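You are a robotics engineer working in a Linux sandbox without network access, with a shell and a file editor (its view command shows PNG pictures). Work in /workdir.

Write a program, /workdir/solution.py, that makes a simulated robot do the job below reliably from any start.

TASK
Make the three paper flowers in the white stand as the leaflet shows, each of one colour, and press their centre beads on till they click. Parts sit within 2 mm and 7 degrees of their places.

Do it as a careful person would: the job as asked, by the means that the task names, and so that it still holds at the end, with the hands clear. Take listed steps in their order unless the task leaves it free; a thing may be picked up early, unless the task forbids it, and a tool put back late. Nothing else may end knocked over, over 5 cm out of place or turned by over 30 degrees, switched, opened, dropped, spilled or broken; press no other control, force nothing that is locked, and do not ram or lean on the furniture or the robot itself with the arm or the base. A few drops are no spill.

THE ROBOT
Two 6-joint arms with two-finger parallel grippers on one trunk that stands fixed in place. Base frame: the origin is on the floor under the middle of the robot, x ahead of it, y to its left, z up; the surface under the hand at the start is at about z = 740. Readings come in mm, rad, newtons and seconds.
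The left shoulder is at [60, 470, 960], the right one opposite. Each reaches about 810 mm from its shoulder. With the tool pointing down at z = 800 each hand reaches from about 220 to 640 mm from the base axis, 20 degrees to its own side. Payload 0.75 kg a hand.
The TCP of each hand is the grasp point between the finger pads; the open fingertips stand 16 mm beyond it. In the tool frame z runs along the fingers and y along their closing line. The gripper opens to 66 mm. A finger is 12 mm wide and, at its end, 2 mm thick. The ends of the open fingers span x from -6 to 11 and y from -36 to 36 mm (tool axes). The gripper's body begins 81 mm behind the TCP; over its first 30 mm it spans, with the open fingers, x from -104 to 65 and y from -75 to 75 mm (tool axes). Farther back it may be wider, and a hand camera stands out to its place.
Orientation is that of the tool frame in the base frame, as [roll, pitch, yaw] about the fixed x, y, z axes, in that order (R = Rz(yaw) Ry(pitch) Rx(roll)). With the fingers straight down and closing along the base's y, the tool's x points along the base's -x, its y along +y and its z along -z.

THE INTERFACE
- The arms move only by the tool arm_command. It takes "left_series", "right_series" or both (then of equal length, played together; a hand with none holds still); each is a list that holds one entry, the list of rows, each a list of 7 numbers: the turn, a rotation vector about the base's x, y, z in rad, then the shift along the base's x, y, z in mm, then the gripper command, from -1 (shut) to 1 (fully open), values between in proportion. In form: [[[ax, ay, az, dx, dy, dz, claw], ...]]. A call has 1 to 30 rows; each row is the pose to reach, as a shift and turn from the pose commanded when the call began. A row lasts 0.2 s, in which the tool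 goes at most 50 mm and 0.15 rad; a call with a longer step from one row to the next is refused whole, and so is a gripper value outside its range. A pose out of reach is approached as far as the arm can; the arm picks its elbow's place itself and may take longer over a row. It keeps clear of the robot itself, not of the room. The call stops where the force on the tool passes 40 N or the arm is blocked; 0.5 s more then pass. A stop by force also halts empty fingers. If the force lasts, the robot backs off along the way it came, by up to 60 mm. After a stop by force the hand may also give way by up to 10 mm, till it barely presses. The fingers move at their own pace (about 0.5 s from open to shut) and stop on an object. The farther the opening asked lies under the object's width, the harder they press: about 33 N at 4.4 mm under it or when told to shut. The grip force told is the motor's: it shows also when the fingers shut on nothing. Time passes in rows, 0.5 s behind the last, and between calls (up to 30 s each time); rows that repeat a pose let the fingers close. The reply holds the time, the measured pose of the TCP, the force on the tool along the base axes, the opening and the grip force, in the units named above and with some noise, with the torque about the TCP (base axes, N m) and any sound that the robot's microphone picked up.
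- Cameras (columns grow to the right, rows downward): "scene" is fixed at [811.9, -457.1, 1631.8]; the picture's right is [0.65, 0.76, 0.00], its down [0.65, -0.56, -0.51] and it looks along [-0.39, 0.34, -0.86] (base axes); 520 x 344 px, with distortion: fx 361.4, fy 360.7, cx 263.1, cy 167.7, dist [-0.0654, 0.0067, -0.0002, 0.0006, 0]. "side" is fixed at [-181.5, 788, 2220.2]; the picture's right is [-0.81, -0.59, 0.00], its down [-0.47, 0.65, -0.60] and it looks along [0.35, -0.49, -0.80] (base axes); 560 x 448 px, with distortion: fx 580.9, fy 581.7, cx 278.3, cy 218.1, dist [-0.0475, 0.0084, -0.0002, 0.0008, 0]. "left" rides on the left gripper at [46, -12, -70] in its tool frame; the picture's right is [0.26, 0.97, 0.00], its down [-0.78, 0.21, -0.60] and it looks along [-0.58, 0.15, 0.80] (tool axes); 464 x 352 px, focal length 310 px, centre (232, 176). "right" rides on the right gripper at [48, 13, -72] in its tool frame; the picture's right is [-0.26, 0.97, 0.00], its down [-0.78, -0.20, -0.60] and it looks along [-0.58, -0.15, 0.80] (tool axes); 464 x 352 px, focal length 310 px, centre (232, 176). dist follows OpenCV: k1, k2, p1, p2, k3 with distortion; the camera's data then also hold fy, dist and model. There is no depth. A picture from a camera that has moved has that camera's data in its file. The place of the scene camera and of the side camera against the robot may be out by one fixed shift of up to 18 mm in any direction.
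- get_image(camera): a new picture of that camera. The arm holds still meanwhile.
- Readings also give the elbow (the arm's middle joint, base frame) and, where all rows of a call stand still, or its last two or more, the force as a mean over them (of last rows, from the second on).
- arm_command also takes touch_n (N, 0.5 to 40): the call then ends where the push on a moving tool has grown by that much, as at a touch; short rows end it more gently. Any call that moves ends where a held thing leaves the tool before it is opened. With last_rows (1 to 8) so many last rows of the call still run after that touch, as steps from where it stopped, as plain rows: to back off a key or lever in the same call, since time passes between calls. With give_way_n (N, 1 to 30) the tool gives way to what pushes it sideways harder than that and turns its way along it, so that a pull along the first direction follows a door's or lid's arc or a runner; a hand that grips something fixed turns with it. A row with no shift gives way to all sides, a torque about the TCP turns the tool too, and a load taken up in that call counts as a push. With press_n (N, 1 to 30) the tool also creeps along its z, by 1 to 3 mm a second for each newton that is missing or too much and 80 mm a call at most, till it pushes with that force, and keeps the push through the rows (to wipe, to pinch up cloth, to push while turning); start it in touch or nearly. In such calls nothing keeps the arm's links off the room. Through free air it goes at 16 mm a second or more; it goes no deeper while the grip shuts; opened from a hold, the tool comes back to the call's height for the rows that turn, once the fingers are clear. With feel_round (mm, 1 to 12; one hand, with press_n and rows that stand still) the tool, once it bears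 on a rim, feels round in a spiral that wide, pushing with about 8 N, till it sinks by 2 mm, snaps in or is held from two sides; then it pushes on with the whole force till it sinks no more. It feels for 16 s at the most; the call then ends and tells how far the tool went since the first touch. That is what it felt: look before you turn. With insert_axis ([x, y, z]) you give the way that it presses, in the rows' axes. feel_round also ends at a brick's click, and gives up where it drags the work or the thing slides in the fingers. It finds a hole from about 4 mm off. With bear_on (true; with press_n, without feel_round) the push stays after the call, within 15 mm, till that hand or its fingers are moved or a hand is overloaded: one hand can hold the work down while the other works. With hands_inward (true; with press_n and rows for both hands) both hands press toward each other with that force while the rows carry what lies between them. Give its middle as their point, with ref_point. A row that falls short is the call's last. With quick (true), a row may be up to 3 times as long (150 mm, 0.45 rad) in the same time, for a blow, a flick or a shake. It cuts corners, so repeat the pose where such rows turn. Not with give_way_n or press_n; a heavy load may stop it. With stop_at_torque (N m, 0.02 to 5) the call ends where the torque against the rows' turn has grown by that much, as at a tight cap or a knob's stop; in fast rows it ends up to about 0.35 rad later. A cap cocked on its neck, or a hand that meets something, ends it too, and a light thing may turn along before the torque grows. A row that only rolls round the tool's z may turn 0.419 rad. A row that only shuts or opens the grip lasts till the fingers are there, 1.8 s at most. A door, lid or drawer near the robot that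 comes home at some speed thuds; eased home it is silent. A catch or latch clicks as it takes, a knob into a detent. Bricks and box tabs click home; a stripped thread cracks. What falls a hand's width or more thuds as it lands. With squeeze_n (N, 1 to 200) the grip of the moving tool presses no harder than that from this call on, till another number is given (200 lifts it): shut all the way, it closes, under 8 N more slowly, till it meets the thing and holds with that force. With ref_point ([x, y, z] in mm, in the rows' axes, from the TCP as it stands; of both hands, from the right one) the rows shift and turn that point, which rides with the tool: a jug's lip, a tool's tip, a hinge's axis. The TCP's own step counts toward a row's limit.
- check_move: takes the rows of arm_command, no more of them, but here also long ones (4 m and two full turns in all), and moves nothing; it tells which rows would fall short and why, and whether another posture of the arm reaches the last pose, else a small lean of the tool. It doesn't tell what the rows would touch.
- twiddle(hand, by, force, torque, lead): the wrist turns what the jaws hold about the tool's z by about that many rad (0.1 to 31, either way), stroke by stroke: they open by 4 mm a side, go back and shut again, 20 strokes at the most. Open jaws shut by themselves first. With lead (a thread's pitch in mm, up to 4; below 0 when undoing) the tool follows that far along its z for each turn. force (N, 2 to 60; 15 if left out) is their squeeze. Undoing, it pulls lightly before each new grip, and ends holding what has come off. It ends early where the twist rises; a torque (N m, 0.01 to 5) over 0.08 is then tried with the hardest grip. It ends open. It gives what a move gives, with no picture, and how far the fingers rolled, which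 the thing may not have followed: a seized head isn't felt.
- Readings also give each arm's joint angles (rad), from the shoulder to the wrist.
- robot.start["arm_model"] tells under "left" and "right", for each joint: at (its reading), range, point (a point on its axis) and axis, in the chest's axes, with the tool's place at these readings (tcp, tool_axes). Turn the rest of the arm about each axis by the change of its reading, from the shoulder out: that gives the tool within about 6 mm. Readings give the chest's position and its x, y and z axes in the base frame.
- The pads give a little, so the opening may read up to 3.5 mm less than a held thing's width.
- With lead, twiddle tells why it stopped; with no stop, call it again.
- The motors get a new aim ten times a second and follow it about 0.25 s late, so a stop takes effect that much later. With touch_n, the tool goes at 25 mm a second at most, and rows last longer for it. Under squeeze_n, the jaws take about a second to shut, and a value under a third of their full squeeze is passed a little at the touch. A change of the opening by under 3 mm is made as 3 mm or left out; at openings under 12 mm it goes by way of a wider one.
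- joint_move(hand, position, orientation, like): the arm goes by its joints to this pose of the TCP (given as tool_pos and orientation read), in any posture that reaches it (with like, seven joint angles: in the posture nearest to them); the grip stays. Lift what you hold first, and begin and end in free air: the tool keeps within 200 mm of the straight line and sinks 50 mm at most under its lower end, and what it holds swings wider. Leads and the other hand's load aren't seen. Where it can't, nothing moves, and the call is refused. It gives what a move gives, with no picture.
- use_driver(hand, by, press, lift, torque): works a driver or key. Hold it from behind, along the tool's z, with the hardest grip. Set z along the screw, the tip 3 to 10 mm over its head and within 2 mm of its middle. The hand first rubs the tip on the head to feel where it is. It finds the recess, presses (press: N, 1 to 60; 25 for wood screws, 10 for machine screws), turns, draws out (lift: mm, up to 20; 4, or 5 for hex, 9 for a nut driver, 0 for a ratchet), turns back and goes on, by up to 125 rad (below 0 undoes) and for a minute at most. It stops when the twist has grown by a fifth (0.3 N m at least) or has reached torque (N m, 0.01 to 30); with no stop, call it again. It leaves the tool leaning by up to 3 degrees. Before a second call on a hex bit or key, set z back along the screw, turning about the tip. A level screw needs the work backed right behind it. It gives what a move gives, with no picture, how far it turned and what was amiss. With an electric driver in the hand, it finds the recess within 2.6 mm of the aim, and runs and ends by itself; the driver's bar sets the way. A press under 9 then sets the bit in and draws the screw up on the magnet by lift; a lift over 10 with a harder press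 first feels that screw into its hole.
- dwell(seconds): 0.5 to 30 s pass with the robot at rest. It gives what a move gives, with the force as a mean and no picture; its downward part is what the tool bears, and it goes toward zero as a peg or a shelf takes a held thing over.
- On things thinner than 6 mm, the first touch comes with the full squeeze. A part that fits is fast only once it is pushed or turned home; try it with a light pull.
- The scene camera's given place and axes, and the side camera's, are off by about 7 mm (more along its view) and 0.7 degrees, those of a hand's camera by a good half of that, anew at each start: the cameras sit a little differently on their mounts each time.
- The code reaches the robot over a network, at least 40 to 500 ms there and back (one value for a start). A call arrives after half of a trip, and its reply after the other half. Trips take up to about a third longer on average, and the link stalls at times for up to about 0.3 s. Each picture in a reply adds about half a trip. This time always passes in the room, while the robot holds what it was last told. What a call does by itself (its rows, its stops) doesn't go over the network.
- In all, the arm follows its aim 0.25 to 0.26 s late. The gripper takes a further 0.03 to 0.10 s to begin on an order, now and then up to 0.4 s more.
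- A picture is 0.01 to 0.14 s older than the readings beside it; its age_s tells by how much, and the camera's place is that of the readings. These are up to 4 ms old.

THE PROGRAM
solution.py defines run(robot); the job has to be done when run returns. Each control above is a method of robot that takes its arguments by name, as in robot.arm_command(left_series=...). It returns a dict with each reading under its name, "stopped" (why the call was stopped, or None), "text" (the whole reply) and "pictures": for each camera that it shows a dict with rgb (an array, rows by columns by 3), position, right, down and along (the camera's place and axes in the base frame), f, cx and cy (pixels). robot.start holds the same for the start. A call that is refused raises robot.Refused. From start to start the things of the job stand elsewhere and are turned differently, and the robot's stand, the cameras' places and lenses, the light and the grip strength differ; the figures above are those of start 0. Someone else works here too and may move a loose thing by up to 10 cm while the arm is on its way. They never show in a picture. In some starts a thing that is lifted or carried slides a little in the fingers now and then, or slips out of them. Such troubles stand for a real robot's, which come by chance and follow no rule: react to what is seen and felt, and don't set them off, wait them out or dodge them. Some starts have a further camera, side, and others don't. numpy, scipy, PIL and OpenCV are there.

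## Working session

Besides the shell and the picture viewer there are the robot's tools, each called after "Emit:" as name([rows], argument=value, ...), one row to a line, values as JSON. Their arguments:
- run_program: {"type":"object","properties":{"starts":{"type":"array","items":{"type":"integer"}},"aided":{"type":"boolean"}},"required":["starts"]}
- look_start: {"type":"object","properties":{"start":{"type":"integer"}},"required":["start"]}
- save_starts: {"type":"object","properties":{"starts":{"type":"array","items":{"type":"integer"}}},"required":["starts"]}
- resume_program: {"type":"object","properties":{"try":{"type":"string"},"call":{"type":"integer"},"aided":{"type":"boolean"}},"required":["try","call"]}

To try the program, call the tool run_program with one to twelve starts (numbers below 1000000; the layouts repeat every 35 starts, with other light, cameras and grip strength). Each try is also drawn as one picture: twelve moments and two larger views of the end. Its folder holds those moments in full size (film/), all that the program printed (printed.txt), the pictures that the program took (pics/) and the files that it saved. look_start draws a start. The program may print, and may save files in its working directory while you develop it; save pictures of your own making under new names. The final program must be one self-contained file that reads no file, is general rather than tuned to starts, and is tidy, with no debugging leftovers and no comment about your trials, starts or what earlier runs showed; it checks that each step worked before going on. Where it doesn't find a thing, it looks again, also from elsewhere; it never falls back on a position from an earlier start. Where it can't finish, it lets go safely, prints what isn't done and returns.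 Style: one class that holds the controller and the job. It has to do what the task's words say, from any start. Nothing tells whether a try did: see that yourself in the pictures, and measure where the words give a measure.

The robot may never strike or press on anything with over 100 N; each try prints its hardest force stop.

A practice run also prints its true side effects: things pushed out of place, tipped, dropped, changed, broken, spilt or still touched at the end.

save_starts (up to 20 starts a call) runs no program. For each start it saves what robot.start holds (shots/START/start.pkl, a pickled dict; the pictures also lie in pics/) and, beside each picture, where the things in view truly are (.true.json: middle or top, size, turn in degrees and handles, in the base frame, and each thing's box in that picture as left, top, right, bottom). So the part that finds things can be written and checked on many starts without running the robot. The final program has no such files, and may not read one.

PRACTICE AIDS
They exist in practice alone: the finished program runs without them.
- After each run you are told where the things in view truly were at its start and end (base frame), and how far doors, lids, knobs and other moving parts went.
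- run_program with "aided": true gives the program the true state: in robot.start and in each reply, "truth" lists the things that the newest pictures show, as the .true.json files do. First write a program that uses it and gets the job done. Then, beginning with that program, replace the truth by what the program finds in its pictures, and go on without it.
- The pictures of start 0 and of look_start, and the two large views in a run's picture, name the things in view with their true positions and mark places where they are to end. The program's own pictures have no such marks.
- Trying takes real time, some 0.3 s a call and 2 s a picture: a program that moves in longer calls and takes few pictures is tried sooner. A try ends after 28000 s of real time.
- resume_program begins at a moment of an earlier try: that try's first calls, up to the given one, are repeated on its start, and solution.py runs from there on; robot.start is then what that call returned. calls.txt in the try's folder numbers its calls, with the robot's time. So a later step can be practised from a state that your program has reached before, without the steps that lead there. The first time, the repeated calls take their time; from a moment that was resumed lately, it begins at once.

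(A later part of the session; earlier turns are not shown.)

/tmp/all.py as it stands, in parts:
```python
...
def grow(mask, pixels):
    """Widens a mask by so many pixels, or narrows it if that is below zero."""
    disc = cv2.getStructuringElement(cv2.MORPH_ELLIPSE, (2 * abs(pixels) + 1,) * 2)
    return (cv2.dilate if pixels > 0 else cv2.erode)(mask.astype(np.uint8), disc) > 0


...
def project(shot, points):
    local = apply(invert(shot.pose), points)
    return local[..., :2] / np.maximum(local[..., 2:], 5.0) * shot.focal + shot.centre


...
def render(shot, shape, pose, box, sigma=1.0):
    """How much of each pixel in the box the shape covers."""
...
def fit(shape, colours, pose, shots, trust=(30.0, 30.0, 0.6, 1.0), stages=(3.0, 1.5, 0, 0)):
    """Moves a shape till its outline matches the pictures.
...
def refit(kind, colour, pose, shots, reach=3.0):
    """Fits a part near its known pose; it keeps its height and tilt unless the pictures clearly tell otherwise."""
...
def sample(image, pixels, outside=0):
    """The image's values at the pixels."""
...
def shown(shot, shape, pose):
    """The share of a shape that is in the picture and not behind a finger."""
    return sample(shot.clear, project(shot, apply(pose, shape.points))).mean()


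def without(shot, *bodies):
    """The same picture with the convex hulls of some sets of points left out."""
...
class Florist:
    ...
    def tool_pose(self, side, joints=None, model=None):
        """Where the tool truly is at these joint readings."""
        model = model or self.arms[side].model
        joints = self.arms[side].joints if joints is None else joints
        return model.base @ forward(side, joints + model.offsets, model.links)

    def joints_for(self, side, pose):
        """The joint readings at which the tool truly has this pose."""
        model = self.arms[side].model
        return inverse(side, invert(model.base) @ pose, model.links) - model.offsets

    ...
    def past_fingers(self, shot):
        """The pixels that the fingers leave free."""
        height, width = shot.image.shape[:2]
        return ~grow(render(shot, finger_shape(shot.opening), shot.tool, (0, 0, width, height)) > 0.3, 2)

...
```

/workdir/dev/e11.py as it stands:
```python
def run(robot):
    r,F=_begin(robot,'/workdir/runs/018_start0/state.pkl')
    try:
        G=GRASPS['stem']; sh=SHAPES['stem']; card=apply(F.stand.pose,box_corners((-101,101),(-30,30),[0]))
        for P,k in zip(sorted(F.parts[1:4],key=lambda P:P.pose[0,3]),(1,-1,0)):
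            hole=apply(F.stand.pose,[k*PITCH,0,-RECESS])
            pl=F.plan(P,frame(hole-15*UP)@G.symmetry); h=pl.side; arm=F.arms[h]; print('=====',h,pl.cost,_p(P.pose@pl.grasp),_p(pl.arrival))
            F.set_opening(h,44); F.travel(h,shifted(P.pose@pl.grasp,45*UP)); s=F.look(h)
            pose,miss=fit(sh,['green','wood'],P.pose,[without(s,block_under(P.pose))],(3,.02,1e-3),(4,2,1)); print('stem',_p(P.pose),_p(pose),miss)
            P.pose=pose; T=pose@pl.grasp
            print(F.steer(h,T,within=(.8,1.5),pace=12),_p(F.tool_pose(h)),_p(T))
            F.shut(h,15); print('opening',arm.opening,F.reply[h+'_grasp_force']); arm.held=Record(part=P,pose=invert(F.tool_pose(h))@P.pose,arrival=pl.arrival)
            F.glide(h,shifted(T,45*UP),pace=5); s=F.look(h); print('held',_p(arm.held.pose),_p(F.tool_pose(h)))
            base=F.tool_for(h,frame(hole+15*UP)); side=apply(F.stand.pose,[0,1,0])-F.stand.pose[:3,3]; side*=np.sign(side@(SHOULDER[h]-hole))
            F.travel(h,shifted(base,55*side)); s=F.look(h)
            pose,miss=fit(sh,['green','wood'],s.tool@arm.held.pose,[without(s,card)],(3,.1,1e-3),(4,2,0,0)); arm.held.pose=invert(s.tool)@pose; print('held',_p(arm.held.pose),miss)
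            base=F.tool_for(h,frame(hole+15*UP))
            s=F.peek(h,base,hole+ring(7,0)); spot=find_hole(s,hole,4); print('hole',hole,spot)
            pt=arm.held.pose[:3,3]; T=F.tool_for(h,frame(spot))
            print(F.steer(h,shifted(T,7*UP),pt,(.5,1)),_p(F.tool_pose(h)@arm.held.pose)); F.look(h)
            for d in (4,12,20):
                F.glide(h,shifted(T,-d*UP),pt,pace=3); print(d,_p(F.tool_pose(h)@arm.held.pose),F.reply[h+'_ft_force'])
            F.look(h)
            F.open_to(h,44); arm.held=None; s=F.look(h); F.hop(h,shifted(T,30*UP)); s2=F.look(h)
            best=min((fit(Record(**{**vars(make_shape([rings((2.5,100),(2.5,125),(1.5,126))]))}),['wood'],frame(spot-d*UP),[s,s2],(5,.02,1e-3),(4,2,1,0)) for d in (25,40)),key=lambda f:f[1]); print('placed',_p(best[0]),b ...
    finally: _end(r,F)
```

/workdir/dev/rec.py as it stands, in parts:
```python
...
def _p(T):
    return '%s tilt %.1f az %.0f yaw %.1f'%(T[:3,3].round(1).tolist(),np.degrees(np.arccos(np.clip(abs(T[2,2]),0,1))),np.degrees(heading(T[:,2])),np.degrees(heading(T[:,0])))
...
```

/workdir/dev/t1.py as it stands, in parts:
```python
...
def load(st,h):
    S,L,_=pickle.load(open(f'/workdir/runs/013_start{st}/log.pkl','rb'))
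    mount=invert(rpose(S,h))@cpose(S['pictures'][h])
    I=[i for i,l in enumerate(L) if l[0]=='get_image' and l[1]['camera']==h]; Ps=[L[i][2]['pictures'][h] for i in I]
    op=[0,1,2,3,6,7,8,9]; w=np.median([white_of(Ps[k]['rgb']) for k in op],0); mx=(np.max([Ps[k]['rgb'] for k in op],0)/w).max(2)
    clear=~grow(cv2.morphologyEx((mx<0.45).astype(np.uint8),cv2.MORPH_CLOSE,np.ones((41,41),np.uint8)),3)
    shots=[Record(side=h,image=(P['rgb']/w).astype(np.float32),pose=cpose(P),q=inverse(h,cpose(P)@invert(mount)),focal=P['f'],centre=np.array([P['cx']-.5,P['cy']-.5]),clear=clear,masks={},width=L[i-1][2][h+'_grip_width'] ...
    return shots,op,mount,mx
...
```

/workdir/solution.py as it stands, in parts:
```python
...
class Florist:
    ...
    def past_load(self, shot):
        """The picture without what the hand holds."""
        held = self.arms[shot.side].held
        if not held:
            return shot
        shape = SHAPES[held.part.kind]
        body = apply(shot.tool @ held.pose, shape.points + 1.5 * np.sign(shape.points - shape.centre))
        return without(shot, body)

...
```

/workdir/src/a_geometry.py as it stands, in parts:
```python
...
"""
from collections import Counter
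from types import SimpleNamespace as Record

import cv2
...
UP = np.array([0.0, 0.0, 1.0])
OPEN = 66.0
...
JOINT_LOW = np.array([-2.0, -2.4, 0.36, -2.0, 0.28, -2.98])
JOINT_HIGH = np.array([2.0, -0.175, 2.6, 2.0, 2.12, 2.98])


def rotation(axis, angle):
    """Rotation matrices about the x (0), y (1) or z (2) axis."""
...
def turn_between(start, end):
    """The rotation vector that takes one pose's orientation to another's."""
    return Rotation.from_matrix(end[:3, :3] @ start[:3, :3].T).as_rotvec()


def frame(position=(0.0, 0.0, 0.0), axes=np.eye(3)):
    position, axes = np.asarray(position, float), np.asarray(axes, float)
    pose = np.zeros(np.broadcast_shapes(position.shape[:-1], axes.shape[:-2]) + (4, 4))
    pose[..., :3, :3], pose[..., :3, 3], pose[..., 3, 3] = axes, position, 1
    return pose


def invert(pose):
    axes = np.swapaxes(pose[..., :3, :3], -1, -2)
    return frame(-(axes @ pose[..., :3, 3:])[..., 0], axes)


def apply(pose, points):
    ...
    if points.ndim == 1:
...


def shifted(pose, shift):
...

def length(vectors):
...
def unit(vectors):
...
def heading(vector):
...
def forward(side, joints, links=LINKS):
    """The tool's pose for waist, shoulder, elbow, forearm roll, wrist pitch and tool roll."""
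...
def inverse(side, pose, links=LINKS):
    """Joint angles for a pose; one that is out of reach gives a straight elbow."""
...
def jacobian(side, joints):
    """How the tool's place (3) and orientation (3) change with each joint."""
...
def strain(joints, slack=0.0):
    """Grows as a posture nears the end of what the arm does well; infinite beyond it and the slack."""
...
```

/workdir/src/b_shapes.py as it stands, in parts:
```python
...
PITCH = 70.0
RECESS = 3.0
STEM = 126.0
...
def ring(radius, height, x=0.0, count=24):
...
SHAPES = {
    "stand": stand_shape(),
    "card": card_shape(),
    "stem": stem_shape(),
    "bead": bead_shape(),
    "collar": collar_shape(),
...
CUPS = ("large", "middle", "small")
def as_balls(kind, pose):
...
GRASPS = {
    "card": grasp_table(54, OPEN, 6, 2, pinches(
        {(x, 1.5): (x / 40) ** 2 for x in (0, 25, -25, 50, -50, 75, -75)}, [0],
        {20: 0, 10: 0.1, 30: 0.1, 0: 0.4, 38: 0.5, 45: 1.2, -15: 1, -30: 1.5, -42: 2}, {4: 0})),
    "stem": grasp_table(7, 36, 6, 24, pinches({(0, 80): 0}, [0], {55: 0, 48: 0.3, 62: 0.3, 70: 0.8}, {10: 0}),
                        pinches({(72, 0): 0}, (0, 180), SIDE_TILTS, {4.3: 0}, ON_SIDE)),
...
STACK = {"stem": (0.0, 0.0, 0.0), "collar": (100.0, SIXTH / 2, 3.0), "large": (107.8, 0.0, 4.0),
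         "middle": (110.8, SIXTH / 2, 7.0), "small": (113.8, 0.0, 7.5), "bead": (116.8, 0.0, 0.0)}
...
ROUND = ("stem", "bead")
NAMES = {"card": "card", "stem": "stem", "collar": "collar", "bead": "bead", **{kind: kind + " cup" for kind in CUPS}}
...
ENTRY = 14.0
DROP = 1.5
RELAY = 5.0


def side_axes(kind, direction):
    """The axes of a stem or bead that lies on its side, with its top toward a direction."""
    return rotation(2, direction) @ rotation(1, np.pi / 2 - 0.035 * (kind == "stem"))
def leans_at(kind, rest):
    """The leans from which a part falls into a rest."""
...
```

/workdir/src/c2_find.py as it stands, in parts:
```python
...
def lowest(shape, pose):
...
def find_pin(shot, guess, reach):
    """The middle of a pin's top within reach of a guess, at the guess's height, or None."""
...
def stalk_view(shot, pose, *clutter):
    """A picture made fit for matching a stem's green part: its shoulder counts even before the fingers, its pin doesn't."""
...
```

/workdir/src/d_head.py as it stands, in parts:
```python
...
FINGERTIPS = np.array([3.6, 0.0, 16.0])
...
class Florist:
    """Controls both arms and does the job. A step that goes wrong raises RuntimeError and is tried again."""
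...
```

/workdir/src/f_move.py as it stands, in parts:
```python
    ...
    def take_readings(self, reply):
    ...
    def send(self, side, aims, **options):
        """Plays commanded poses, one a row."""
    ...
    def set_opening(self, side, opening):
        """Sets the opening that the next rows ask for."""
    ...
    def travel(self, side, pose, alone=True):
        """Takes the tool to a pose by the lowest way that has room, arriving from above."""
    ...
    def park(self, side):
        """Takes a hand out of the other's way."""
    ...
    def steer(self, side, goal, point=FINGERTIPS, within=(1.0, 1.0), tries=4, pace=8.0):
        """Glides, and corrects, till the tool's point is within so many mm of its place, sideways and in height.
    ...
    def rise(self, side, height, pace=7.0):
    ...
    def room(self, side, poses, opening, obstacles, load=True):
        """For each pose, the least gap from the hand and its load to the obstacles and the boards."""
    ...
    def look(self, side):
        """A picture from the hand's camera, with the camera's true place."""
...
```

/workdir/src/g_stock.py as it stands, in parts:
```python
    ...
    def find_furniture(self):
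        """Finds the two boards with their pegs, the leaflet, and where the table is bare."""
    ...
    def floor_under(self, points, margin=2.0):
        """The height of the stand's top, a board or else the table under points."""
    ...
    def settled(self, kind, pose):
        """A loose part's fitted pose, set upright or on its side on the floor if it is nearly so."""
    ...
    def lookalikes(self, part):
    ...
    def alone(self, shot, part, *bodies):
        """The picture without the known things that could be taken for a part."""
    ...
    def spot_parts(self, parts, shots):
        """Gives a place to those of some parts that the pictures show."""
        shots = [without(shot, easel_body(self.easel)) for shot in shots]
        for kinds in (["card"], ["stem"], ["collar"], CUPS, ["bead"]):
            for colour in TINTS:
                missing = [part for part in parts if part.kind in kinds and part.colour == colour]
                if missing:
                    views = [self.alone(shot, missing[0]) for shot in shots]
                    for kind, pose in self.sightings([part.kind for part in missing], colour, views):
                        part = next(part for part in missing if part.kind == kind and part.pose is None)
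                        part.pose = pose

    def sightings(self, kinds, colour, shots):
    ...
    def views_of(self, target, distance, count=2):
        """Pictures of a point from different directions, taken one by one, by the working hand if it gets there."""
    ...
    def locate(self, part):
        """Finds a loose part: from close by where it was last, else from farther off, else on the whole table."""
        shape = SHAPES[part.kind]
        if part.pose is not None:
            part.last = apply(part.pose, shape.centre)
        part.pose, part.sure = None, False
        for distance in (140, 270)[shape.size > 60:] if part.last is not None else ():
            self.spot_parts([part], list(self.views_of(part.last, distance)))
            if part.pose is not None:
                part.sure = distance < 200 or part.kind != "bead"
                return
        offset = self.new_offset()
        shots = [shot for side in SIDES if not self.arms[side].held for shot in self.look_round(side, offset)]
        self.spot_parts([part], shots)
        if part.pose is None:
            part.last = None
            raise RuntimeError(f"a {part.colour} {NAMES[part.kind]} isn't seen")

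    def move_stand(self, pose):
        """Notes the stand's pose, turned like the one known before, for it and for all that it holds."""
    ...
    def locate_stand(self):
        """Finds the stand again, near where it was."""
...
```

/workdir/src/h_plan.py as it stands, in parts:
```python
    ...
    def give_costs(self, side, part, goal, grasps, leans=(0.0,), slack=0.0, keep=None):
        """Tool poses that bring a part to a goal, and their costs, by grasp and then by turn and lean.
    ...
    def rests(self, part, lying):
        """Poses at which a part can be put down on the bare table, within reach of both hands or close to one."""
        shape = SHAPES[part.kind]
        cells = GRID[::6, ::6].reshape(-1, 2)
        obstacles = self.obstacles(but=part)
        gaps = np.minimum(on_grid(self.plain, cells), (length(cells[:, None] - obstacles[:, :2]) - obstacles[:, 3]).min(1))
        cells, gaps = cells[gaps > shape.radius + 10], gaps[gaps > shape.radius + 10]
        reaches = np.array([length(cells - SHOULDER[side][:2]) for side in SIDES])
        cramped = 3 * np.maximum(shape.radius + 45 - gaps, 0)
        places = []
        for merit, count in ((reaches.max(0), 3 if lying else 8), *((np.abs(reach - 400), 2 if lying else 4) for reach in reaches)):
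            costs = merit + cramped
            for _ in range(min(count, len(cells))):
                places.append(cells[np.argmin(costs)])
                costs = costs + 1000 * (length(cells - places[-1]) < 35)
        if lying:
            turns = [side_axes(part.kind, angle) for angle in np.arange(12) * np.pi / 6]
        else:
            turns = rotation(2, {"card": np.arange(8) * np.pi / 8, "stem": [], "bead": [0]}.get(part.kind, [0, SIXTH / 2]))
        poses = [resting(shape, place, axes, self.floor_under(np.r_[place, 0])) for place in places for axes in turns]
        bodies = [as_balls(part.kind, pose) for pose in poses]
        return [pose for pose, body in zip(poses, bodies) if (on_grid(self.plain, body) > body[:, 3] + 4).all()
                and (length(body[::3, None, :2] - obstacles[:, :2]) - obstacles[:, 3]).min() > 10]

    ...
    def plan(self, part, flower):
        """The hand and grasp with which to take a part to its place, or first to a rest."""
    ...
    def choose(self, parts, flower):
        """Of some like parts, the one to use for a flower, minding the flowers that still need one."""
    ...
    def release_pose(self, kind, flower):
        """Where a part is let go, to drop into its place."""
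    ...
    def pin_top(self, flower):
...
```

```bash
cd /workdir && cat > src/i_skills.py <<'EOF'

    # ------------------------------------------------------------ handling

    def shut(self, side, squeeze):
        self.set_opening(side, 0)
        self.send(side, [self.arms[side].aim] * 2, squeeze_n=squeeze)

    def grips(self, side):
        """Whether the shut fingers stand as far apart as their part is wide."""
        arm = self.arms[side]
        width = GRASPS[arm.held.part.kind].width
        return max(0.8 * width - 4, 2) < arm.opening < width + 3

    def let_go(self, side, pose):
        """Opens the fingers a little and notes the pose that the part should drop into."""
        arm = self.arms[side]
        part, arm.held = arm.held.part, None
        part.pose = pose
        self.set_opening(side, min(GRASPS[part.kind].width + (7 if part.kind == "bead" else 12), OPEN))
        self.send(side, [arm.aim] * 3)

    def seen_from(self, side, poses, points):
        """Where points would lie in the hand's picture at other poses of the tool."""
        shot = self.arms[side].shot
        return project(shot, apply(shot.tool @ invert(poses), points))

    def check_place(self, part, shot):
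        """Corrects a loose part's pose from a close picture; returns whether it is as expected."""
        shape, before = SHAPES[part.kind], part.pose
        if part.kind == "stem" and before[2, 2] > 0.5:
            top = find_pin(shot, apply(before, STEM * UP), 6)
            part.sure, pose = top is not None, before if top is None else frame(top - STEM * UP)
        else:
            view = self.alone(stalk_view(shot, before) if part.kind == "stem" else shot, part)
            pose, miss = refit(part.kind, part.colour, before, [view], 4)
            part.sure, pose = miss < FAIR_MISS[part.kind], self.settled(part.kind, pose)
            print('check', part.kind, _p(before), '->', _p(pose), round(float(miss), 3))  # DEBUG
        if part.sure:
            part.pose = pose
        return part.sure and length(apply(pose, shape.hull) - apply(before, shape.hull)).max() < (15 if part.kind == "bead" else 9)

    def pick(self, part, plan):
        """Takes a part up, with a last look at it from just above."""
        side, table = plan.side, GRASPS[part.kind]
        arm, tool = self.arms[side], part.pose @ plan.grasp
        body = apply(part.pose, SHAPES[part.kind].hull)
        above = shifted(tool, max(45, body[:, 2].max() + 18 - apply(tool, FINGERTIPS)[2]) * UP)
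        opening = OPEN if self.room(side, above[None], OPEN, self.obstacles())[0] > 12 else table.gape
        free = self.past_fingers(Record(**{**vars(arm.shot), "opening": opening}))
        in_view = part.kind in ("card", "stem") or sample(free, self.seen_from(side, above, body)).mean() > 0.6
        shot = None if in_view else next(self.views_of(body.mean(0), 140, 1), None)
        if shot is None or not self.check_place(part, shot):
            self.set_opening(side, opening)
        if shot is not None and not part.sure:
            raise RuntimeError(f"the {NAMES[part.kind]} isn't where it was")
        self.set_opening(side, opening)
        self.travel(side, above)
        if shot is None and not self.check_place(part, self.look(side)):
            raise RuntimeError(f"the {NAMES[part.kind]} isn't where it was")
        tool = part.pose @ plan.grasp
        self.set_opening(side, table.gape)
        self.steer(side, shifted(tool, 14 * UP), within=(1.5, 2.0), tries=2, pace=12.0)
        miss = self.steer(side, tool, tries=3, pace=6.0)
        part.sure = False
        if length(miss) > 3:
            raise RuntimeError(f"the fingers don't get round the {NAMES[part.kind]}")
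        self.shut(side, table.squeeze)
        arm.held = Record(part=part, pose=invert(self.tool_pose(side)) @ part.pose, detours=plan.detours, tries=0)
        print('shut', part.kind, side, arm.opening, 'miss', miss.round(1), _p(tool))  # DEBUG
        if not self.grips(side):
            self.let_go(side, part.pose)
            raise RuntimeError(f"the fingers missed the {NAMES[part.kind]}")
        self.rise(side, 45 if part.kind == "stem" else 35, pace=6.0)
        self.fit_load(self.look(side))

    def past_load(self, shot):
        """The picture without what the hand holds."""
        held = self.arms[shot.side].held
        if not held:
            return shot
        shape = SHAPES[held.part.kind]
        return without(shot, apply(shot.tool @ held.pose, shape.hull + 1.5 * np.sign(shape.hull - shape.centre)))

    def fit_load(self, shot):
        """Finds how the part lies in the hand; returns whether the picture showed that well."""
        held = self.arms[shot.side].held
        part, pose = held.part, shot.tool @ held.pose
        if not self.grips(shot.side):
            raise RuntimeError(f"the {NAMES[part.kind]} has slipped from the fingers")
        view = self.alone(stalk_view(shot, pose) if part.kind == "stem" else shot, part)
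        if shown(view, SHAPES[part.kind], pose) < 0.15:
            print('load hidden')  # DEBUG
            return False
        pose, miss = refit(part.kind, part.colour, pose, [view])
        print('load', part.kind, 'moved', (pose - shot.tool @ held.pose)[:3, 3].round(1), 'turn', np.degrees(turn_between(shot.tool @ held.pose, pose)).round(1), 'miss %.3f shown %.2f' % (miss, shown(view, SHAPES[part.kind], pose)), shot.opening)  # DEBUG
        if miss < FAIR_MISS[part.kind] + 0.1:
            held.pose = invert(shot.tool) @ pose
        return miss < FAIR_MISS[part.kind]

    def peek(self, side, pose, points, other=None):
        """A picture of some points past the hand's load, from near a pose, with little behind the load that looks like it.

        Given another picture, it is taken from a different direction than that one.
        """
        arm = self.arms[side]
        beside = self.past_load(arm.shot).clear
        shifts = np.concatenate([ring(radius, lift, count=16) for radius in range(0, 121, 8) for lift in (0, 15, 35)])
        free = grow(np.pad(beside, 1), -9)[1:-1, 1:-1]
        shifts = shifts[sample(free, self.seen_from(side, shifted(pose, shifts), points)).all(-1)]
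        poses, eye = shifted(pose, shifts), arm.model.mount[:3, 3]
        ways = unit(points.mean(0) - apply(poses, eye))
        costs = length(shifts) / 50 + 3 * length(ways[:, :2]) + 0.3 * strain(self.joints_for(side, poses), 0.1)
        for part in self.lookalikes(arm.held.part):
            pixels = self.seen_from(side, poses, as_balls(part.kind, part.pose)[:, :3])
            costs += np.minimum(0.15 * sample(grow(arm.shot.clear & ~beside, 6), pixels).sum(-1), 1.5)
        if other:
            costs -= 9 * np.minimum(length(ways - unit(points.mean(0) - other.pose[:3, 3])), 0.45)
        obstacles = self.obstacles()
        for k in np.argsort(costs)[:np.isfinite(costs).sum()]:
            if self.room(side, poses[k:k + 1], arm.opening, obstacles)[0] > 6:
                self.travel(side, poses[k])
                return self.look(side)
        raise RuntimeError("there is no view past the hand's load")

    def sight(self, side, pose, finder, guess, reach):
        """Finds a hole or a pin of the stand past the hand's load, and checks the load in the same picture."""
        shot = None
        for _ in range(3):
            shot = self.peek(side, pose, guess + ring(reach, 0), shot)
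            self.fit_load(shot)
            spot = finder(self.past_load(shot), guess, reach)
            if spot is not None:
                print('sight', (spot - guess).round(1))  # DEBUG
                return spot
        self.stand.sure = False
        raise RuntimeError("the stand isn't where it was")

    def tool_for(self, side, kind, flower):
        """The tool's pose in the frame of the held part's place, chosen anew if the part has turned in the fingers."""
        held = self.arms[side].held
        goal = self.release_pose(kind, flower)
        tools, costs = self.give_costs(side, held.part, goal, invert(held.pose)[None], slack=0.06)
        costs = costs[0] + 0.1 * length(self.joints_for(side, tools[0]) - self.arms[side].joints)
        if costs.min() == np.inf:
            held.tries = TRIES_PER_GRASP
            raise RuntimeError(f"the {NAMES[kind]} sits badly in the fingers")
        return shifted(tools[0, np.argmin(costs)], -goal[:3, 3])

    def line_up(self, side, flower, finder, guess, reach, height):
        """Finds a hole or pin from a height over it; returns it and the tool's pose with the held part's foot there."""
        kind = self.arms[side].held.part.kind
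        for _ in range(2):
            planned = self.tool_for(side, kind, flower)
            guess = self.sight(side, shifted(planned, guess + height * UP), finder, guess, reach)
            tool = self.tool_for(side, kind, flower)
            if length(turn_between(planned, tool)) < 0.12:
                break
        return guess, shifted(tool, guess)

    def lower(self, side, tool, heights, contact):
        """Brings the held part down in exact steps toward a pose of the tool; under a height it may be touching."""
        foot = self.arms[side].held.pose[:3, 3]
        for height in heights:
            miss = self.steer(side, shifted(tool, height * UP), foot, (0.55, 1.3), 4 if height > contact else 1)
        print('lowered', heights[-1], miss.round(1))  # DEBUG
        return miss

    def went_in(self, side, miss):
        """Whether the held part came down freely, without being pushed up or over in the fingers; and the picture."""
        held, shot = self.arms[side].held, self.look(side)
        before = held.pose
        if not self.fit_load(shot):
            held.pose = before
        change = shot.tool @ held.pose @ invert(before) @ invert(shot.tool)
        middle = apply(shot.tool @ before, SHAPES[held.part.kind].centre)
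        return miss[2] + (apply(change, middle) - middle)[2] < 3 and change[2, 2] > 0.985, shot

    def put_down(self, side, flower):
        """Sets the held part down on the bare table, at the rest from which it gets on best."""
        held = self.arms[side].held
        part, best = held.part, Record(cost=np.inf)
        for detours in ([held.detours] if held.detours else []) + [None]:
            detours = detours or self.detours(part, flower, part.kind in ROUND)
            for rest, onward in zip(detours.rests, np.minimum(detours.onward, 50)):
                tools, costs = self.give_costs(side, part, shifted(rest, DROP * UP), invert(held.pose)[None],
                                               leans_at(part.kind, rest), 0.02, 8)
                if costs.min() + onward < best.cost:
                    best = Record(cost=costs.min() + onward, rest=rest, tool=tools[0, np.argmin(costs)])
            if best.cost < np.inf:
                break
        else:
            raise RuntimeError(f"there is no room to put the {NAMES[part.kind]} down")
        print('put down', _p(best.rest), _p(best.tool), round(best.cost, 1))  # DEBUG
        self.travel(side, shifted(best.tool, 16 * UP))
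        self.steer(side, shifted(best.tool, 5 * UP), within=(3.0, 1.5), tries=2)
        self.steer(side, best.tool, within=(3.0, 1.0), tries=2, pace=3.0)
        self.let_go(side, best.rest)
        self.rise(side, 35)

    def back_off(self):
        """After a mishap: lifts the working hand clear, and finds out whether it still holds its part."""
        for side, arm in self.arms.items():
            if arm.parked or not self.overview:
                continue
            if self.tool_pose(side)[2, 3] < 940:
                self.rise(side, 35)
            if arm.held:
                self.shut(side, GRASPS[arm.held.part.kind].squeeze)
            if arm.held and not self.grips(side):
                part, place = arm.held.part, apply(self.tool_pose(side) @ arm.held.pose, SHAPES[arm.held.part.kind].centre)
                print(f"A {NAMES[part.kind]} has left the hand.")
                self.let_go(side, None)
                part.sure, part.last = False, np.r_[place[:2], self.floor_under(place) + 8]
EOF
cat > src/j_job.py <<'EOF'

    # ------------------------------------------------------------ the steps

    def lay_card(self, side, _):
        """Drops the card into the stand's recess, which the outer holes tell the place of."""
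        held = self.arms[side].held
        hover = shifted(self.tool_for(side, "card", None), self.stand.pose[:3, 3] + 18 * UP)
        ends = [self.sight(side, hover, find_hole, apply(self.stand.pose, [x, 0, -RECESS]), 8) for x in (-PITCH, PITCH)]
        if abs(length(ends[1] - ends[0]) - 2 * PITCH) > 2.5:
            self.stand.sure = False
            raise RuntimeError("the stand's holes don't agree")
        self.move_stand(frame(np.mean(ends, 0) + RECESS * UP, rotation(2, heading(ends[1] - ends[0]))))
        self.travel(side, shifted(self.tool_for(side, "card", None), self.stand.pose[:3, 3] + 18 * UP))
        self.fit_load(self.look(side))
        tool = shifted(self.tool_for(side, "card", None), self.release_pose("card", None)[:3, 3])
        self.lower(side, tool, (5, 0), -1)
        self.let_go(side, self.seat("card", None))
        self.rise(side, 50)
        shots = [self.look(side)]
        self.rise(side, 60, pace=15.0)
        pose, miss = fit(SHAPES["card"], ["green"], held.part.pose, shots + [self.look(side)], (4, 4, 0.05, 0.05), (4, 2, 0, 0))
        print('card seat', _p(invert(self.seat('card', None)) @ pose), miss)  # DEBUG
        return True

    def plant(self, side, flower):
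        """Stands a stem in its hole."""
        part = self.arms[side].held.part
        _, tool = self.line_up(side, flower, find_hole, apply(self.stand.pose, [flower.x, 0, -RECESS]), 5, 16)
        self.travel(side, shifted(tool, 16 * UP))
        if not self.went_in(side, self.lower(side, tool, (9, 5, 1, -3, -8, -ENTRY), RECESS))[0]:
            raise RuntimeError("the stem missed its hole")
        self.let_go(side, self.seat("stem", flower))
        self.rise(side, 65)
        flower.lean = np.zeros(3)
        nominal = self.pin_top(flower)
        for shot in chain([self.look(side)], self.views_of(nominal, 130)):
            top = find_pin(shot, nominal, 7)
            if top is not None:
                flower.lean = top - nominal
                print('planted', flower.lean.round(1))  # DEBUG
                return True
        part.last, part.pose = self.stand.pose[:3, 3], None
        raise RuntimeError("the stem doesn't stand in its hole")

    def over_pin(self, side, flower):
        """Leads the held part onto the tip of a flower's pin; returns the tool's pose with the part's foot at the tip."""
        held, nominal = self.arms[side].held, self.pin_top(flower) - flower.lean
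        height = max(self.pin_top(each)[2] for each in self.flowers) - nominal[2] + 10
        top, tool = self.line_up(side, flower, find_pin, self.pin_top(flower), 8, height)
        flower.lean = top - nominal
        self.travel(side, shifted(tool, 13 * UP))
        entered, shot = self.went_in(side, self.lower(side, tool, (7, 4, 2, 0, -2, -4.5), 0))
        if not entered or (held.part.kind != "bead" and self.pin_offset(shot, flower) > 1.8):
            raise RuntimeError(f"the {NAMES[held.part.kind]} missed the pin")
        return tool

    def pin_offset(self, shot, flower):
        """How far the pin's top is seen from the held part's axis; NaN if it isn't seen."""
        pose, top = shot.tool @ self.arms[shot.side].held.pose, self.pin_top(flower)
        due = apply(pose, apply(invert(pose), top) * UP)
        seen = find_pin(shot, due, 3.5)
        print('pin offset', None if seen is None else (seen - due).round(1))  # DEBUG
        return np.nan if seen is None else length(seen - due)

    def upright_shift(self, flower):
        """The shift that brings a leaning pin back near its place."""
        return -flower.lean * max(1 - 1.5 / max(length(flower.lean), 1e-6), 0)

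    def thread(self, side, flower):
        """Threads a collar or a cup onto a flower's pin."""
        kind = self.arms[side].held.part.kind
        tool, shift = self.over_pin(side, flower), self.upright_shift(flower)
        depth = self.pin_top(flower)[2] - self.release_pose(kind, flower)[2, 3]
        flower.lean = flower.lean + shift
        entered, shot = self.went_in(side, self.lower(side, shifted(tool, shift), np.linspace(-4.5, -depth, int(depth / 7) + 2)[1:], 0))
        if not entered and not self.pin_offset(shot, flower) < 1.8:
            raise RuntimeError(f"the {NAMES[kind]} doesn't slide down the pin")
        self.pin_offset(shot, flower)  # DEBUG
        self.let_go(side, shifted(self.seat(kind, flower), 0.9 * flower.lean))
        self.rise(side, depth + 20)
        self.look(side)  # DEBUG
        return True

    def press(self, side, start, force):
        """Bears straight down with the fingertips, by commanding what the soft joints give under that force."""
        arm = self.arms[side]
        lever = jacobian(side, arm.joints)
        lever = lever[:3] + np.cross(lever[3:].T, self.tool_pose(side)[:3, :3] @ arm.held.pose[:3, 3]).T
        aim = forward(side, inverse(side, start) - force * lever[2] / 1000 / STIFFNESS)
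        self.send(side, [aim] * 2)

    def cap(self, side, flower):
        """Puts a bead on a flower's pin and presses it till it clicks."""
        arm = self.arms[side]
        tool, shift = self.over_pin(side, flower), self.upright_shift(flower)
        seat = self.seat("bead", flower)
        self.lower(side, shifted(tool, shift), [seat[2, 3] - self.pin_top(flower)[2]], 0)
        self.shut(side, 200)
        start, clicked = arm.aim, False
        for force in range(3, 40, 3):
            self.press(side, start, force)
            clicked = "click" in self.reply["text"]
            print('press', force, clicked, ((self.tool_pose(side) @ arm.held.pose)[:3, 3] - seat[:3, 3]).round(1), self.reply[side + '_ft_force'], arm.opening)  # DEBUG
            if clicked:
                break
        self.look(side)  # DEBUG
        self.press(side, start, force / 2)
        self.press(side, start, 0)
        self.let_go(side, seat)
        self.rise(side, 35)
        self.look(side)  # DEBUG
        return True

    def advance(self, kind, flower):
        """Does the next thing toward putting one part in its place; returns True when it is there."""
        side = next((side for side, arm in self.arms.items() if arm.held), None)
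        if not self.stand.sure:
            self.locate_stand()
        if side is None:
            parts = [part for part in self.parts if part.kind == kind and not part.placed
                     and (kind not in CUPS or part.colour == flower.colour)]
            known = [part for part in parts if part.pose is not None]
            part = self.choose(known, flower) if known else parts[0]
            if part.sure:
                self.pick(part, self.plan(part, flower))
            else:
                self.locate(part)
            return False
        held = self.arms[side].held
        held.tries += 1
        if held.detours or held.tries > TRIES_PER_GRASP:
            self.put_down(side, flower)
            return False
        {"card": self.lay_card, "stem": self.plant, "bead": self.cap}.get(kind, self.thread)(side, flower)
        held.part.placed = True
        if flower:
            flower.parts[kind] = held.part
        return True

    def persist(self, action, *arguments, mishaps):
        """Repeats an action till it reports success, getting over so many mishaps."""
        for _ in range(4 * mishaps + 8):
            try:
                if self.troubled:
                    self.back_off()
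                    self.troubled = False
                if action(*arguments):
                    return True
            except (RuntimeError, self.robot.Refused) as trouble:
                print(f"Trouble: {trouble}.")
                self.troubled, mishaps = True, mishaps - 1
                if mishaps < 0:
                    break
        return False

    def withdraw(self):
        """Puts down what a hand still holds and takes both hands away."""
        for side, arm in self.arms.items():
            if arm.held:
                self.put_down(side, self.flowers[-1])
            if not arm.parked:
                self.park(side)
        return True

    def work(self):
        steps = [("card", None)] + [(kind, flower) for kind in STACK for flower in self.flowers]
        if self.stand.sure or self.persist(self.survey, mishaps=2):
            steps = steps[sum(part.placed for part in self.parts):]  # DEBUG
            while steps and self.persist(self.advance, *steps[0], mishaps=8):
                steps.pop(0)
        self.persist(self.withdraw, mishaps=3)
        for kind, flower in steps:
            print(f"Not done: the {NAMES[kind]}" + (f" of the {flower.colour} flower." if flower else "."))
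        if not steps:
            print("The three flowers are made.")
EOF
cat > src/z_run.py <<'EOF'


def run(robot):
    Florist(robot).work()
EOF
python3 - <<'EOF'
p='/workdir/src/b_shapes.py'; s=open(p).read()
s=s.replace("RELAY = 5.0\n","""RELAY = 5.0
TRIES_PER_GRASP = 2
# The share of a part's outline that may disagree with a close picture.
FAIR_MISS = {"card": 0.15, "stem": 0.3, "bead": 0.25, "collar": 0.18, **dict.fromkeys(CUPS, 0.15)}
""")
open(p,'w').write(s)
p='/workdir/src/a_geometry.py'; s=open(p).read()
s=s.replace("from collections import Counter\n","from collections import Counter\nfrom itertools import chain\n")
s=s.replace("2.12, 2.98])\n","2.12, 2.98])\n# How stiff the joints are, in N m a rad.\nSTIFFNESS = np.array([43.0, 265.0, 227.0, 10.0, 37.0, 10.0])\n")
open(p,'w').write(s)
p='/workdir/src/g_stock.py'; s=open(p).read()
s=s.replace("                        part.pose = pose\n","                        part.pose, part.sure = pose, kind != \"bead\"\n")
s=s.replace('''                part.sure = distance < 200 or part.kind != "bead"
''','''                part.sure |= distance < 200
''')
open(p,'w').write(s)
p='/workdir/src/i_skills.py'; s=open(p).read()
a=s.index("        shot = None if in_view else"); b=s.index("        tool = part.pose @ plan.grasp\n        self.set_opening(side, table.gape)")
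s=s[:a]+'''        if not in_view:
            self.check_place(part, next(self.views_of(body.mean(0), 140, 1), arm.shot))
        self.set_opening(side, opening)
        self.travel(side, above)
        if in_view:
            self.check_place(part, self.look(side))
'''+s[b:]
s=s.replace('''"""Corrects a loose part's pose from a close picture; returns whether it is as expected."""''','''"""Corrects a loose part's pose from a close picture, and makes sure that it lies about as expected."""''')
s=s.replace('''        return part.sure and length(apply(pose, shape.hull) - apply(before, shape.hull)).max() < (15 if part.kind == "bead" else 9)
''','''        if not part.sure or length(apply(pose, shape.hull) - apply(before, shape.hull)).max() > 9:
            raise RuntimeError(f"the {NAMES[part.kind]} isn't where it was")
''')
open(p,'w').write(s)
EOF
grep -n "click\|sound\|thud" runs/*/printed.txt | head
```

```text
(no output)
```

```bash
cd /workdir && cat > dev/rec.py <<'EOF'

import pickle as _pickle, time as _time, sys as _sys, traceback as _tb
np.set_printoptions(suppress=True,linewidth=200)
class _Rec:
    def __init__(s,r,first=0): s._r=r; s.start=r.start; s.Refused=r.Refused; s.log=[]; s.notes=[]; s.shots=[]; s.marks={}; s.t0=_time.time(); s.first=first
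    def n(s): return s.first+len(s.log)
    def __getattr__(s,n):
        f=getattr(s._r,n)
        def g(**k):
            try: r=f(**k)
            except s.Refused as e: s.log.append((n,k,str(e))); print('REFUSED',n,e); raise
            s.log.append((n,k,{a:b for a,b in r.items() if a!='pictures'}))
            if n!='get_image':
                for l in r['text'].split('\n'):
                    if l.strip() and not l.startswith(('left_','right_','chest','clock','taken','truth')) and 'allow a turn' not in l: print('  [%d]'%s.n(),l[:160])
            return r
        return g
def _light(s): return Record(**{**vars(s),'image':s.image.astype(np.float16),'masks':{}})
def _snapshot(F):
    d=dict(F.__dict__); d['robot']=None; d['overview']=[1]; d['reply']=None; d['plain']=None
    keep={h:a.shot for h,a in F.arms.items()}
    for a in F.arms.values(): a.shot=a.shot and _light(a.shot)
    b=_pickle.dumps(d)
    for h,a in F.arms.items(): a.shot=keep[h]
    return b
def _restore(folder,call):
    F=Florist.__new__(Florist); base=_pickle.load(open(folder+'/base.pkl','rb')); F.__dict__=_pickle.loads(_pickle.load(open(folder+'/marks.pkl','rb'))[call]); F.overview,F.plain=base
    for s in F.overview+[a.shot for a in F.arms.values()]: s.image=s.image.astype(np.float32)
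    return F
def _resume(robot,folder,call):
    F=_restore('/workdir/runs/'+folder,call); F.robot=_Rec(robot,call); F.take_readings(robot.start); return F
def _save(F):
    r=F.robot
    _pickle.dump(([_light(s) for s in F.overview],F.plain),open('base.pkl','wb')); r.marks['end']=_snapshot(F); _pickle.dump(r.marks,open('marks.pkl','wb'))
    _pickle.dump(r.shots,open('shots.pkl','wb')); _pickle.dump((None,r.log,r.notes),open('log.pkl','wb'))
    print('calls',r.n(),'pics',len(r.shots),'clock',F.reply['clock'],'real s',round(_time.time()-r.t0),'cpu',round(_time.process_time()))
def _p(T):
    return '%s tilt %.1f az %.0f yaw %.1f'%(T[:3,3].round(1).tolist(),np.degrees(np.arccos(np.clip(abs(T[2,2]),0,1))),np.degrees(heading(T[:,2])),np.degrees(heading(T[:,0])))
_look=Florist.look
def _look2(self,side):
    s=_look(self,side); r=self.robot; s.call=r.n(); h=self.arms[side].held
    im=cv2.imencode('.png',np.clip(s.image*self.arms[side].white+.5,0,255).astype(np.uint8))[1]
    r.shots.append(Record(**{**vars(s),'image':im,'white':self.arms[side].white,'clear':np.packbits(s.clear),'masks':{},'held':h and (h.part.kind,h.part.colour,h.pose.copy()),'by':_sys._getframe(1).f_code.co_name}))
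    print('   pic %d call %d %s %s'%(len(r.shots)-1,s.call,side,r.shots[-1].by)) if r.shots[-1].by!='look_round' else None
    return s
Florist.look=_look2
_advance=Florist.advance
def _advance2(self,kind,flower):
    r=self.robot; r.marks[r.n()]=_snapshot(self); print('== call %d t %.0f %s %s'%(r.n(),self.reply['clock'],kind,flower and flower.colour))
    return _advance(self,kind,flower)
Florist.advance=_advance2
_glide=Florist.glide
def _glide2(self,side,goal,point=FINGERTIPS,pace=8.0,rest=1):
    a=self.arms[side]; j0=a.joints; aim0=a.aim; m0=apply(self.tool_pose(side),point)-apply(goal,point); _glide(self,side,goal,point,pace,rest)
    self.robot.notes.append(dict(call=self.robot.n(),side=side,m0=m0,m1=apply(self.tool_pose(side),point)-apply(goal,point),rest=rest,j0=j0,j1=a.joints,aim0=aim0,aim=a.aim,goal=goal,point=point))
Florist.glide=_glide2
def _work(F):
    """runs the job with the printout in a file, and shows only its essentials"""
    out=_sys.stdout; _sys.stdout=open('trace.txt','w',buffering=1)
    try: F.work()
    except Exception: _tb.print_exc(file=_sys.stdout)
    finally:
        _save(F); _sys.stdout.close(); _sys.stdout=out
        L=open('trace.txt').read().split('\n'); T=[l[:110] for l in L if l.startswith(('Trouble','A ','The three','calls','Traceback'))]+[l for l in L if l.startswith('Not done')][:1]
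        print('\n'.join(T[-8:]))
EOF
cat > dev/full.py <<'EOF'
def run(robot):
    _work(Florist(_Rec(robot)))
EOF
cat > dev/off.py <<'EOF'
import sys,glob,pickle,time,json,os
os.environ['OMP_NUM_THREADS']='1'; os.environ['OPENBLAS_NUM_THREADS']='1'
_f='/tmp/all%d.py'%os.getuid(); _s=''.join(open(f).read() for f in sorted(glob.glob('/workdir/src/[a-y]*.py'))+['/workdir/dev/rec.py']); open(_f,'w').write(_s); exec(compile(_s,_f,'exec'))
sys.path.insert(0,'/workdir/dev'); from mont import mont; from plot import plot; from lay import layout
np.set_printoptions(precision=2,suppress=True,linewidth=220); cv2.setNumThreads(1)
def bgr(shot,g=0.8): return (np.clip(shot.image*0.85,0,1)**g*255).astype(np.uint8)[...,::-1].copy()
def outline(im,shot,shape,pose,col=(0,0,255),s=1):
    a=render(shot,shape,pose,(0,0,464,352),0.5); a=cv2.resize(a,None,fx=s,fy=s,interpolation=cv2.INTER_LINEAR)
    c,_=cv2.findContours((a>.5).astype(np.uint8),cv2.RETR_LIST,cv2.CHAIN_APPROX_NONE); cv2.drawContours(im,c,-1,col,1)
def loadF(st,path=None):
    F=Florist.__new__(Florist); F.__dict__=pickle.load(open(path or f'/tmp/F{st}.pkl','rb')); return F
def stateF(run,call='end'): return _restore('/workdir/runs/'+run,call)
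class _Shots:
    def __init__(s,S): s.S=S
    def __len__(s): return len(s.S)
    def __getitem__(s,i):
        x=Record(**vars(s.S[i])); x.masks={}
        if x.image.ndim<3: x.image=(cv2.imdecode(x.image,1)/x.white).astype(np.float32); x.clear=np.unpackbits(x.clear).reshape(352,464)>0
        else: x.image=x.image.astype(np.float32)
        return x
def shots_of(run): return _Shots(pickle.load(open(f'/workdir/runs/{run}/shots.pkl','rb')))
def log_of(run): return pickle.load(open(f'/workdir/runs/{run}/log.pkl','rb'))
def rectify(s,T,xr,yr,k=8,gamma=0.8):
    xs=np.arange(*xr,1/k); ys=np.arange(*yr,1/k); P=np.dstack([*np.meshgrid(xs,ys),np.zeros((len(ys),len(xs)))])
    px=project(s,apply(T,P)).astype(np.float32); return cv2.remap(bgr(s,gamma),px[...,0],px[...,1],cv2.INTER_CUBIC)
def newF(st):
    """the state after the survey of one of the recorded starts, in the present form"""
    G=loadF(st,f'/workdir/states/G{st}.pkl'); F=Florist(Record(start=pickle.load(open(f'/workdir/shots/{st}/start.pkl','rb'))))
    F.overview=G.overview
    for h,a in F.arms.items():
        for k in ('mount','white','aim','grip','synced','parked','errors','model','joints','opening'): setattr(a,k,getattr(G.arms[h],k))
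        a.shot=[s for s in F.overview if s.side==h][-1]
    F.reply=G.reply; F.rounds=1; F.find_furniture(); F.stand.pose=G.stand.pose; F.stand.sure=True
    if F.stand.pose[1,0]<0: F.stand.pose=F.stand.pose@frame(axes=rotation(2,np.pi))
    F.spot_parts(F.parts,F.overview); F.robot=None
    return F
EOF
cat > dev/t30.py <<'EOF'
exec(open('/workdir/dev/off.py').read())
import io,contextlib
for st in map(int,sys.argv[1:]):
    t0=time.time()
    with contextlib.redirect_stdout(io.StringIO()): F=newF(st)
    print(st,'%.0f s'%(time.time()-t0),' '.join('%s:%s'%(P.kind[:2],'NONE' if P.pose is None else '%.0f/%.0f'%(np.degrees(np.arccos(P.pose[2,2])),lowest(SHAPES[P.kind],P.pose))) for P in F.parts))
    for s in F.overview: s.masks={}
    pickle.dump(F.__dict__,open(f'/workdir/states/H{st}.pkl','wb'))
EOF
(python3 dev/t30.py 0 1 3 5 8 &  python3 dev/t30.py 13 14 18 26 33; wait)
```

```text
13 17 s ca:6/751 st:0/748 st:0/748 st:0/748 co:0/740 co:0/748 co:0/748 la:0/748 mi:0/748 sm:0/740 la:0/748 mi:0/740 sm:16/747 la:0/748 mi:0/748 sm:0/748 be:90/740 be:0/740 be:0/740
14 14 s ca:1/754 st:0/748 st:0/748 st:0/748 co:0/740 co:0/740 co:0/748 la:0/748 mi:0/748 sm:0/748 la:0/748 mi:0/748 sm:0/748 la:0/748 mi:0/748 sm:23/742 be:0/740 be:0/748 be:0/740
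18 14 s ca:7/752 st:0/748 st:0/748 st:0/748 co:0/748 co:0/740 co:0/748 la:0/748 mi:0/748 sm:0/748 la:0/748 mi:0/748 sm:0/748 la:0/748 mi:0/748 sm:0/748 be:90/740 be:0/748 be:0/740
26 18 s ca:8/751 st:0/748 st:0/748 st:0/748 co:0/748 co:0/748 co:0/748 la:0/748 mi:0/748 sm:0/748 la:0/740 mi:0/748 sm:0/748 la:31/740 mi:0/748 sm:0/748 be:90/748 be:90/748 be:0/747
33 17 s ca:14/748 st:0/748 st:0/748 st:0/748 co:0/740 co:0/748 co:0/748 la:0/748 mi:0/748 sm:0/740 la:0/748 mi:0/748 sm:0/748 la:0/740 mi:0/748 sm:0/748 be:90/748 be:0/740 be:0/740
0 17 s ca:3/754 st:0/748 st:0/748 st:0/748 co:0/740 co:0/748 co:0/748 la:0/748 mi:0/748 sm:0/748 la:0/740 mi:0/748 sm:0/748 la:27/741 mi:0/748 sm:0/748 be:90/748 be:0/740 be:0/740
1 14 s ca:11/750 st:0/748 st:0/748 st:0/748 co:0/740 co:0/748 co:0/740 la:0/748 mi:0/748 sm:0/740 la:0/748 mi:0/748 sm:0/748 la:29/739 mi:0/748 sm:0/748 be:90/740 be:90/740 be:90/748
3 15 s ca:1/755 st:0/748 st:0/748 st:0/748 co:0/748 co:0/748 co:0/740 la:0/748 mi:0/748 sm:0/740 la:0/748 mi:0/748 sm:0/748 la:0/748 mi:0/748 sm:0/748 be:0/748 be:0/740 be:0/740
5 21 s ca:1/754 st:0/748 st:0/748 st:0/748 co:0/740 co:29/743 co:0/748 la:0/748 mi:0/748 sm:0/740 la:0/740 mi:0/748 sm:0/748 la:0/748 mi:0/748 sm:43/741 be:90/748 be:0/740 be:0/740
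8 21 s ca:4/751 st:0/748 st:0/748 st:0/748 co:0/748 co:0/740 co:27/740 la:0/748 mi:0/748 sm:51/741 la:0/740 mi:0/748 sm:0/748 la:0/740 mi:0/748 sm:0/748 be:90/748 be:90/748 be:90/748
```

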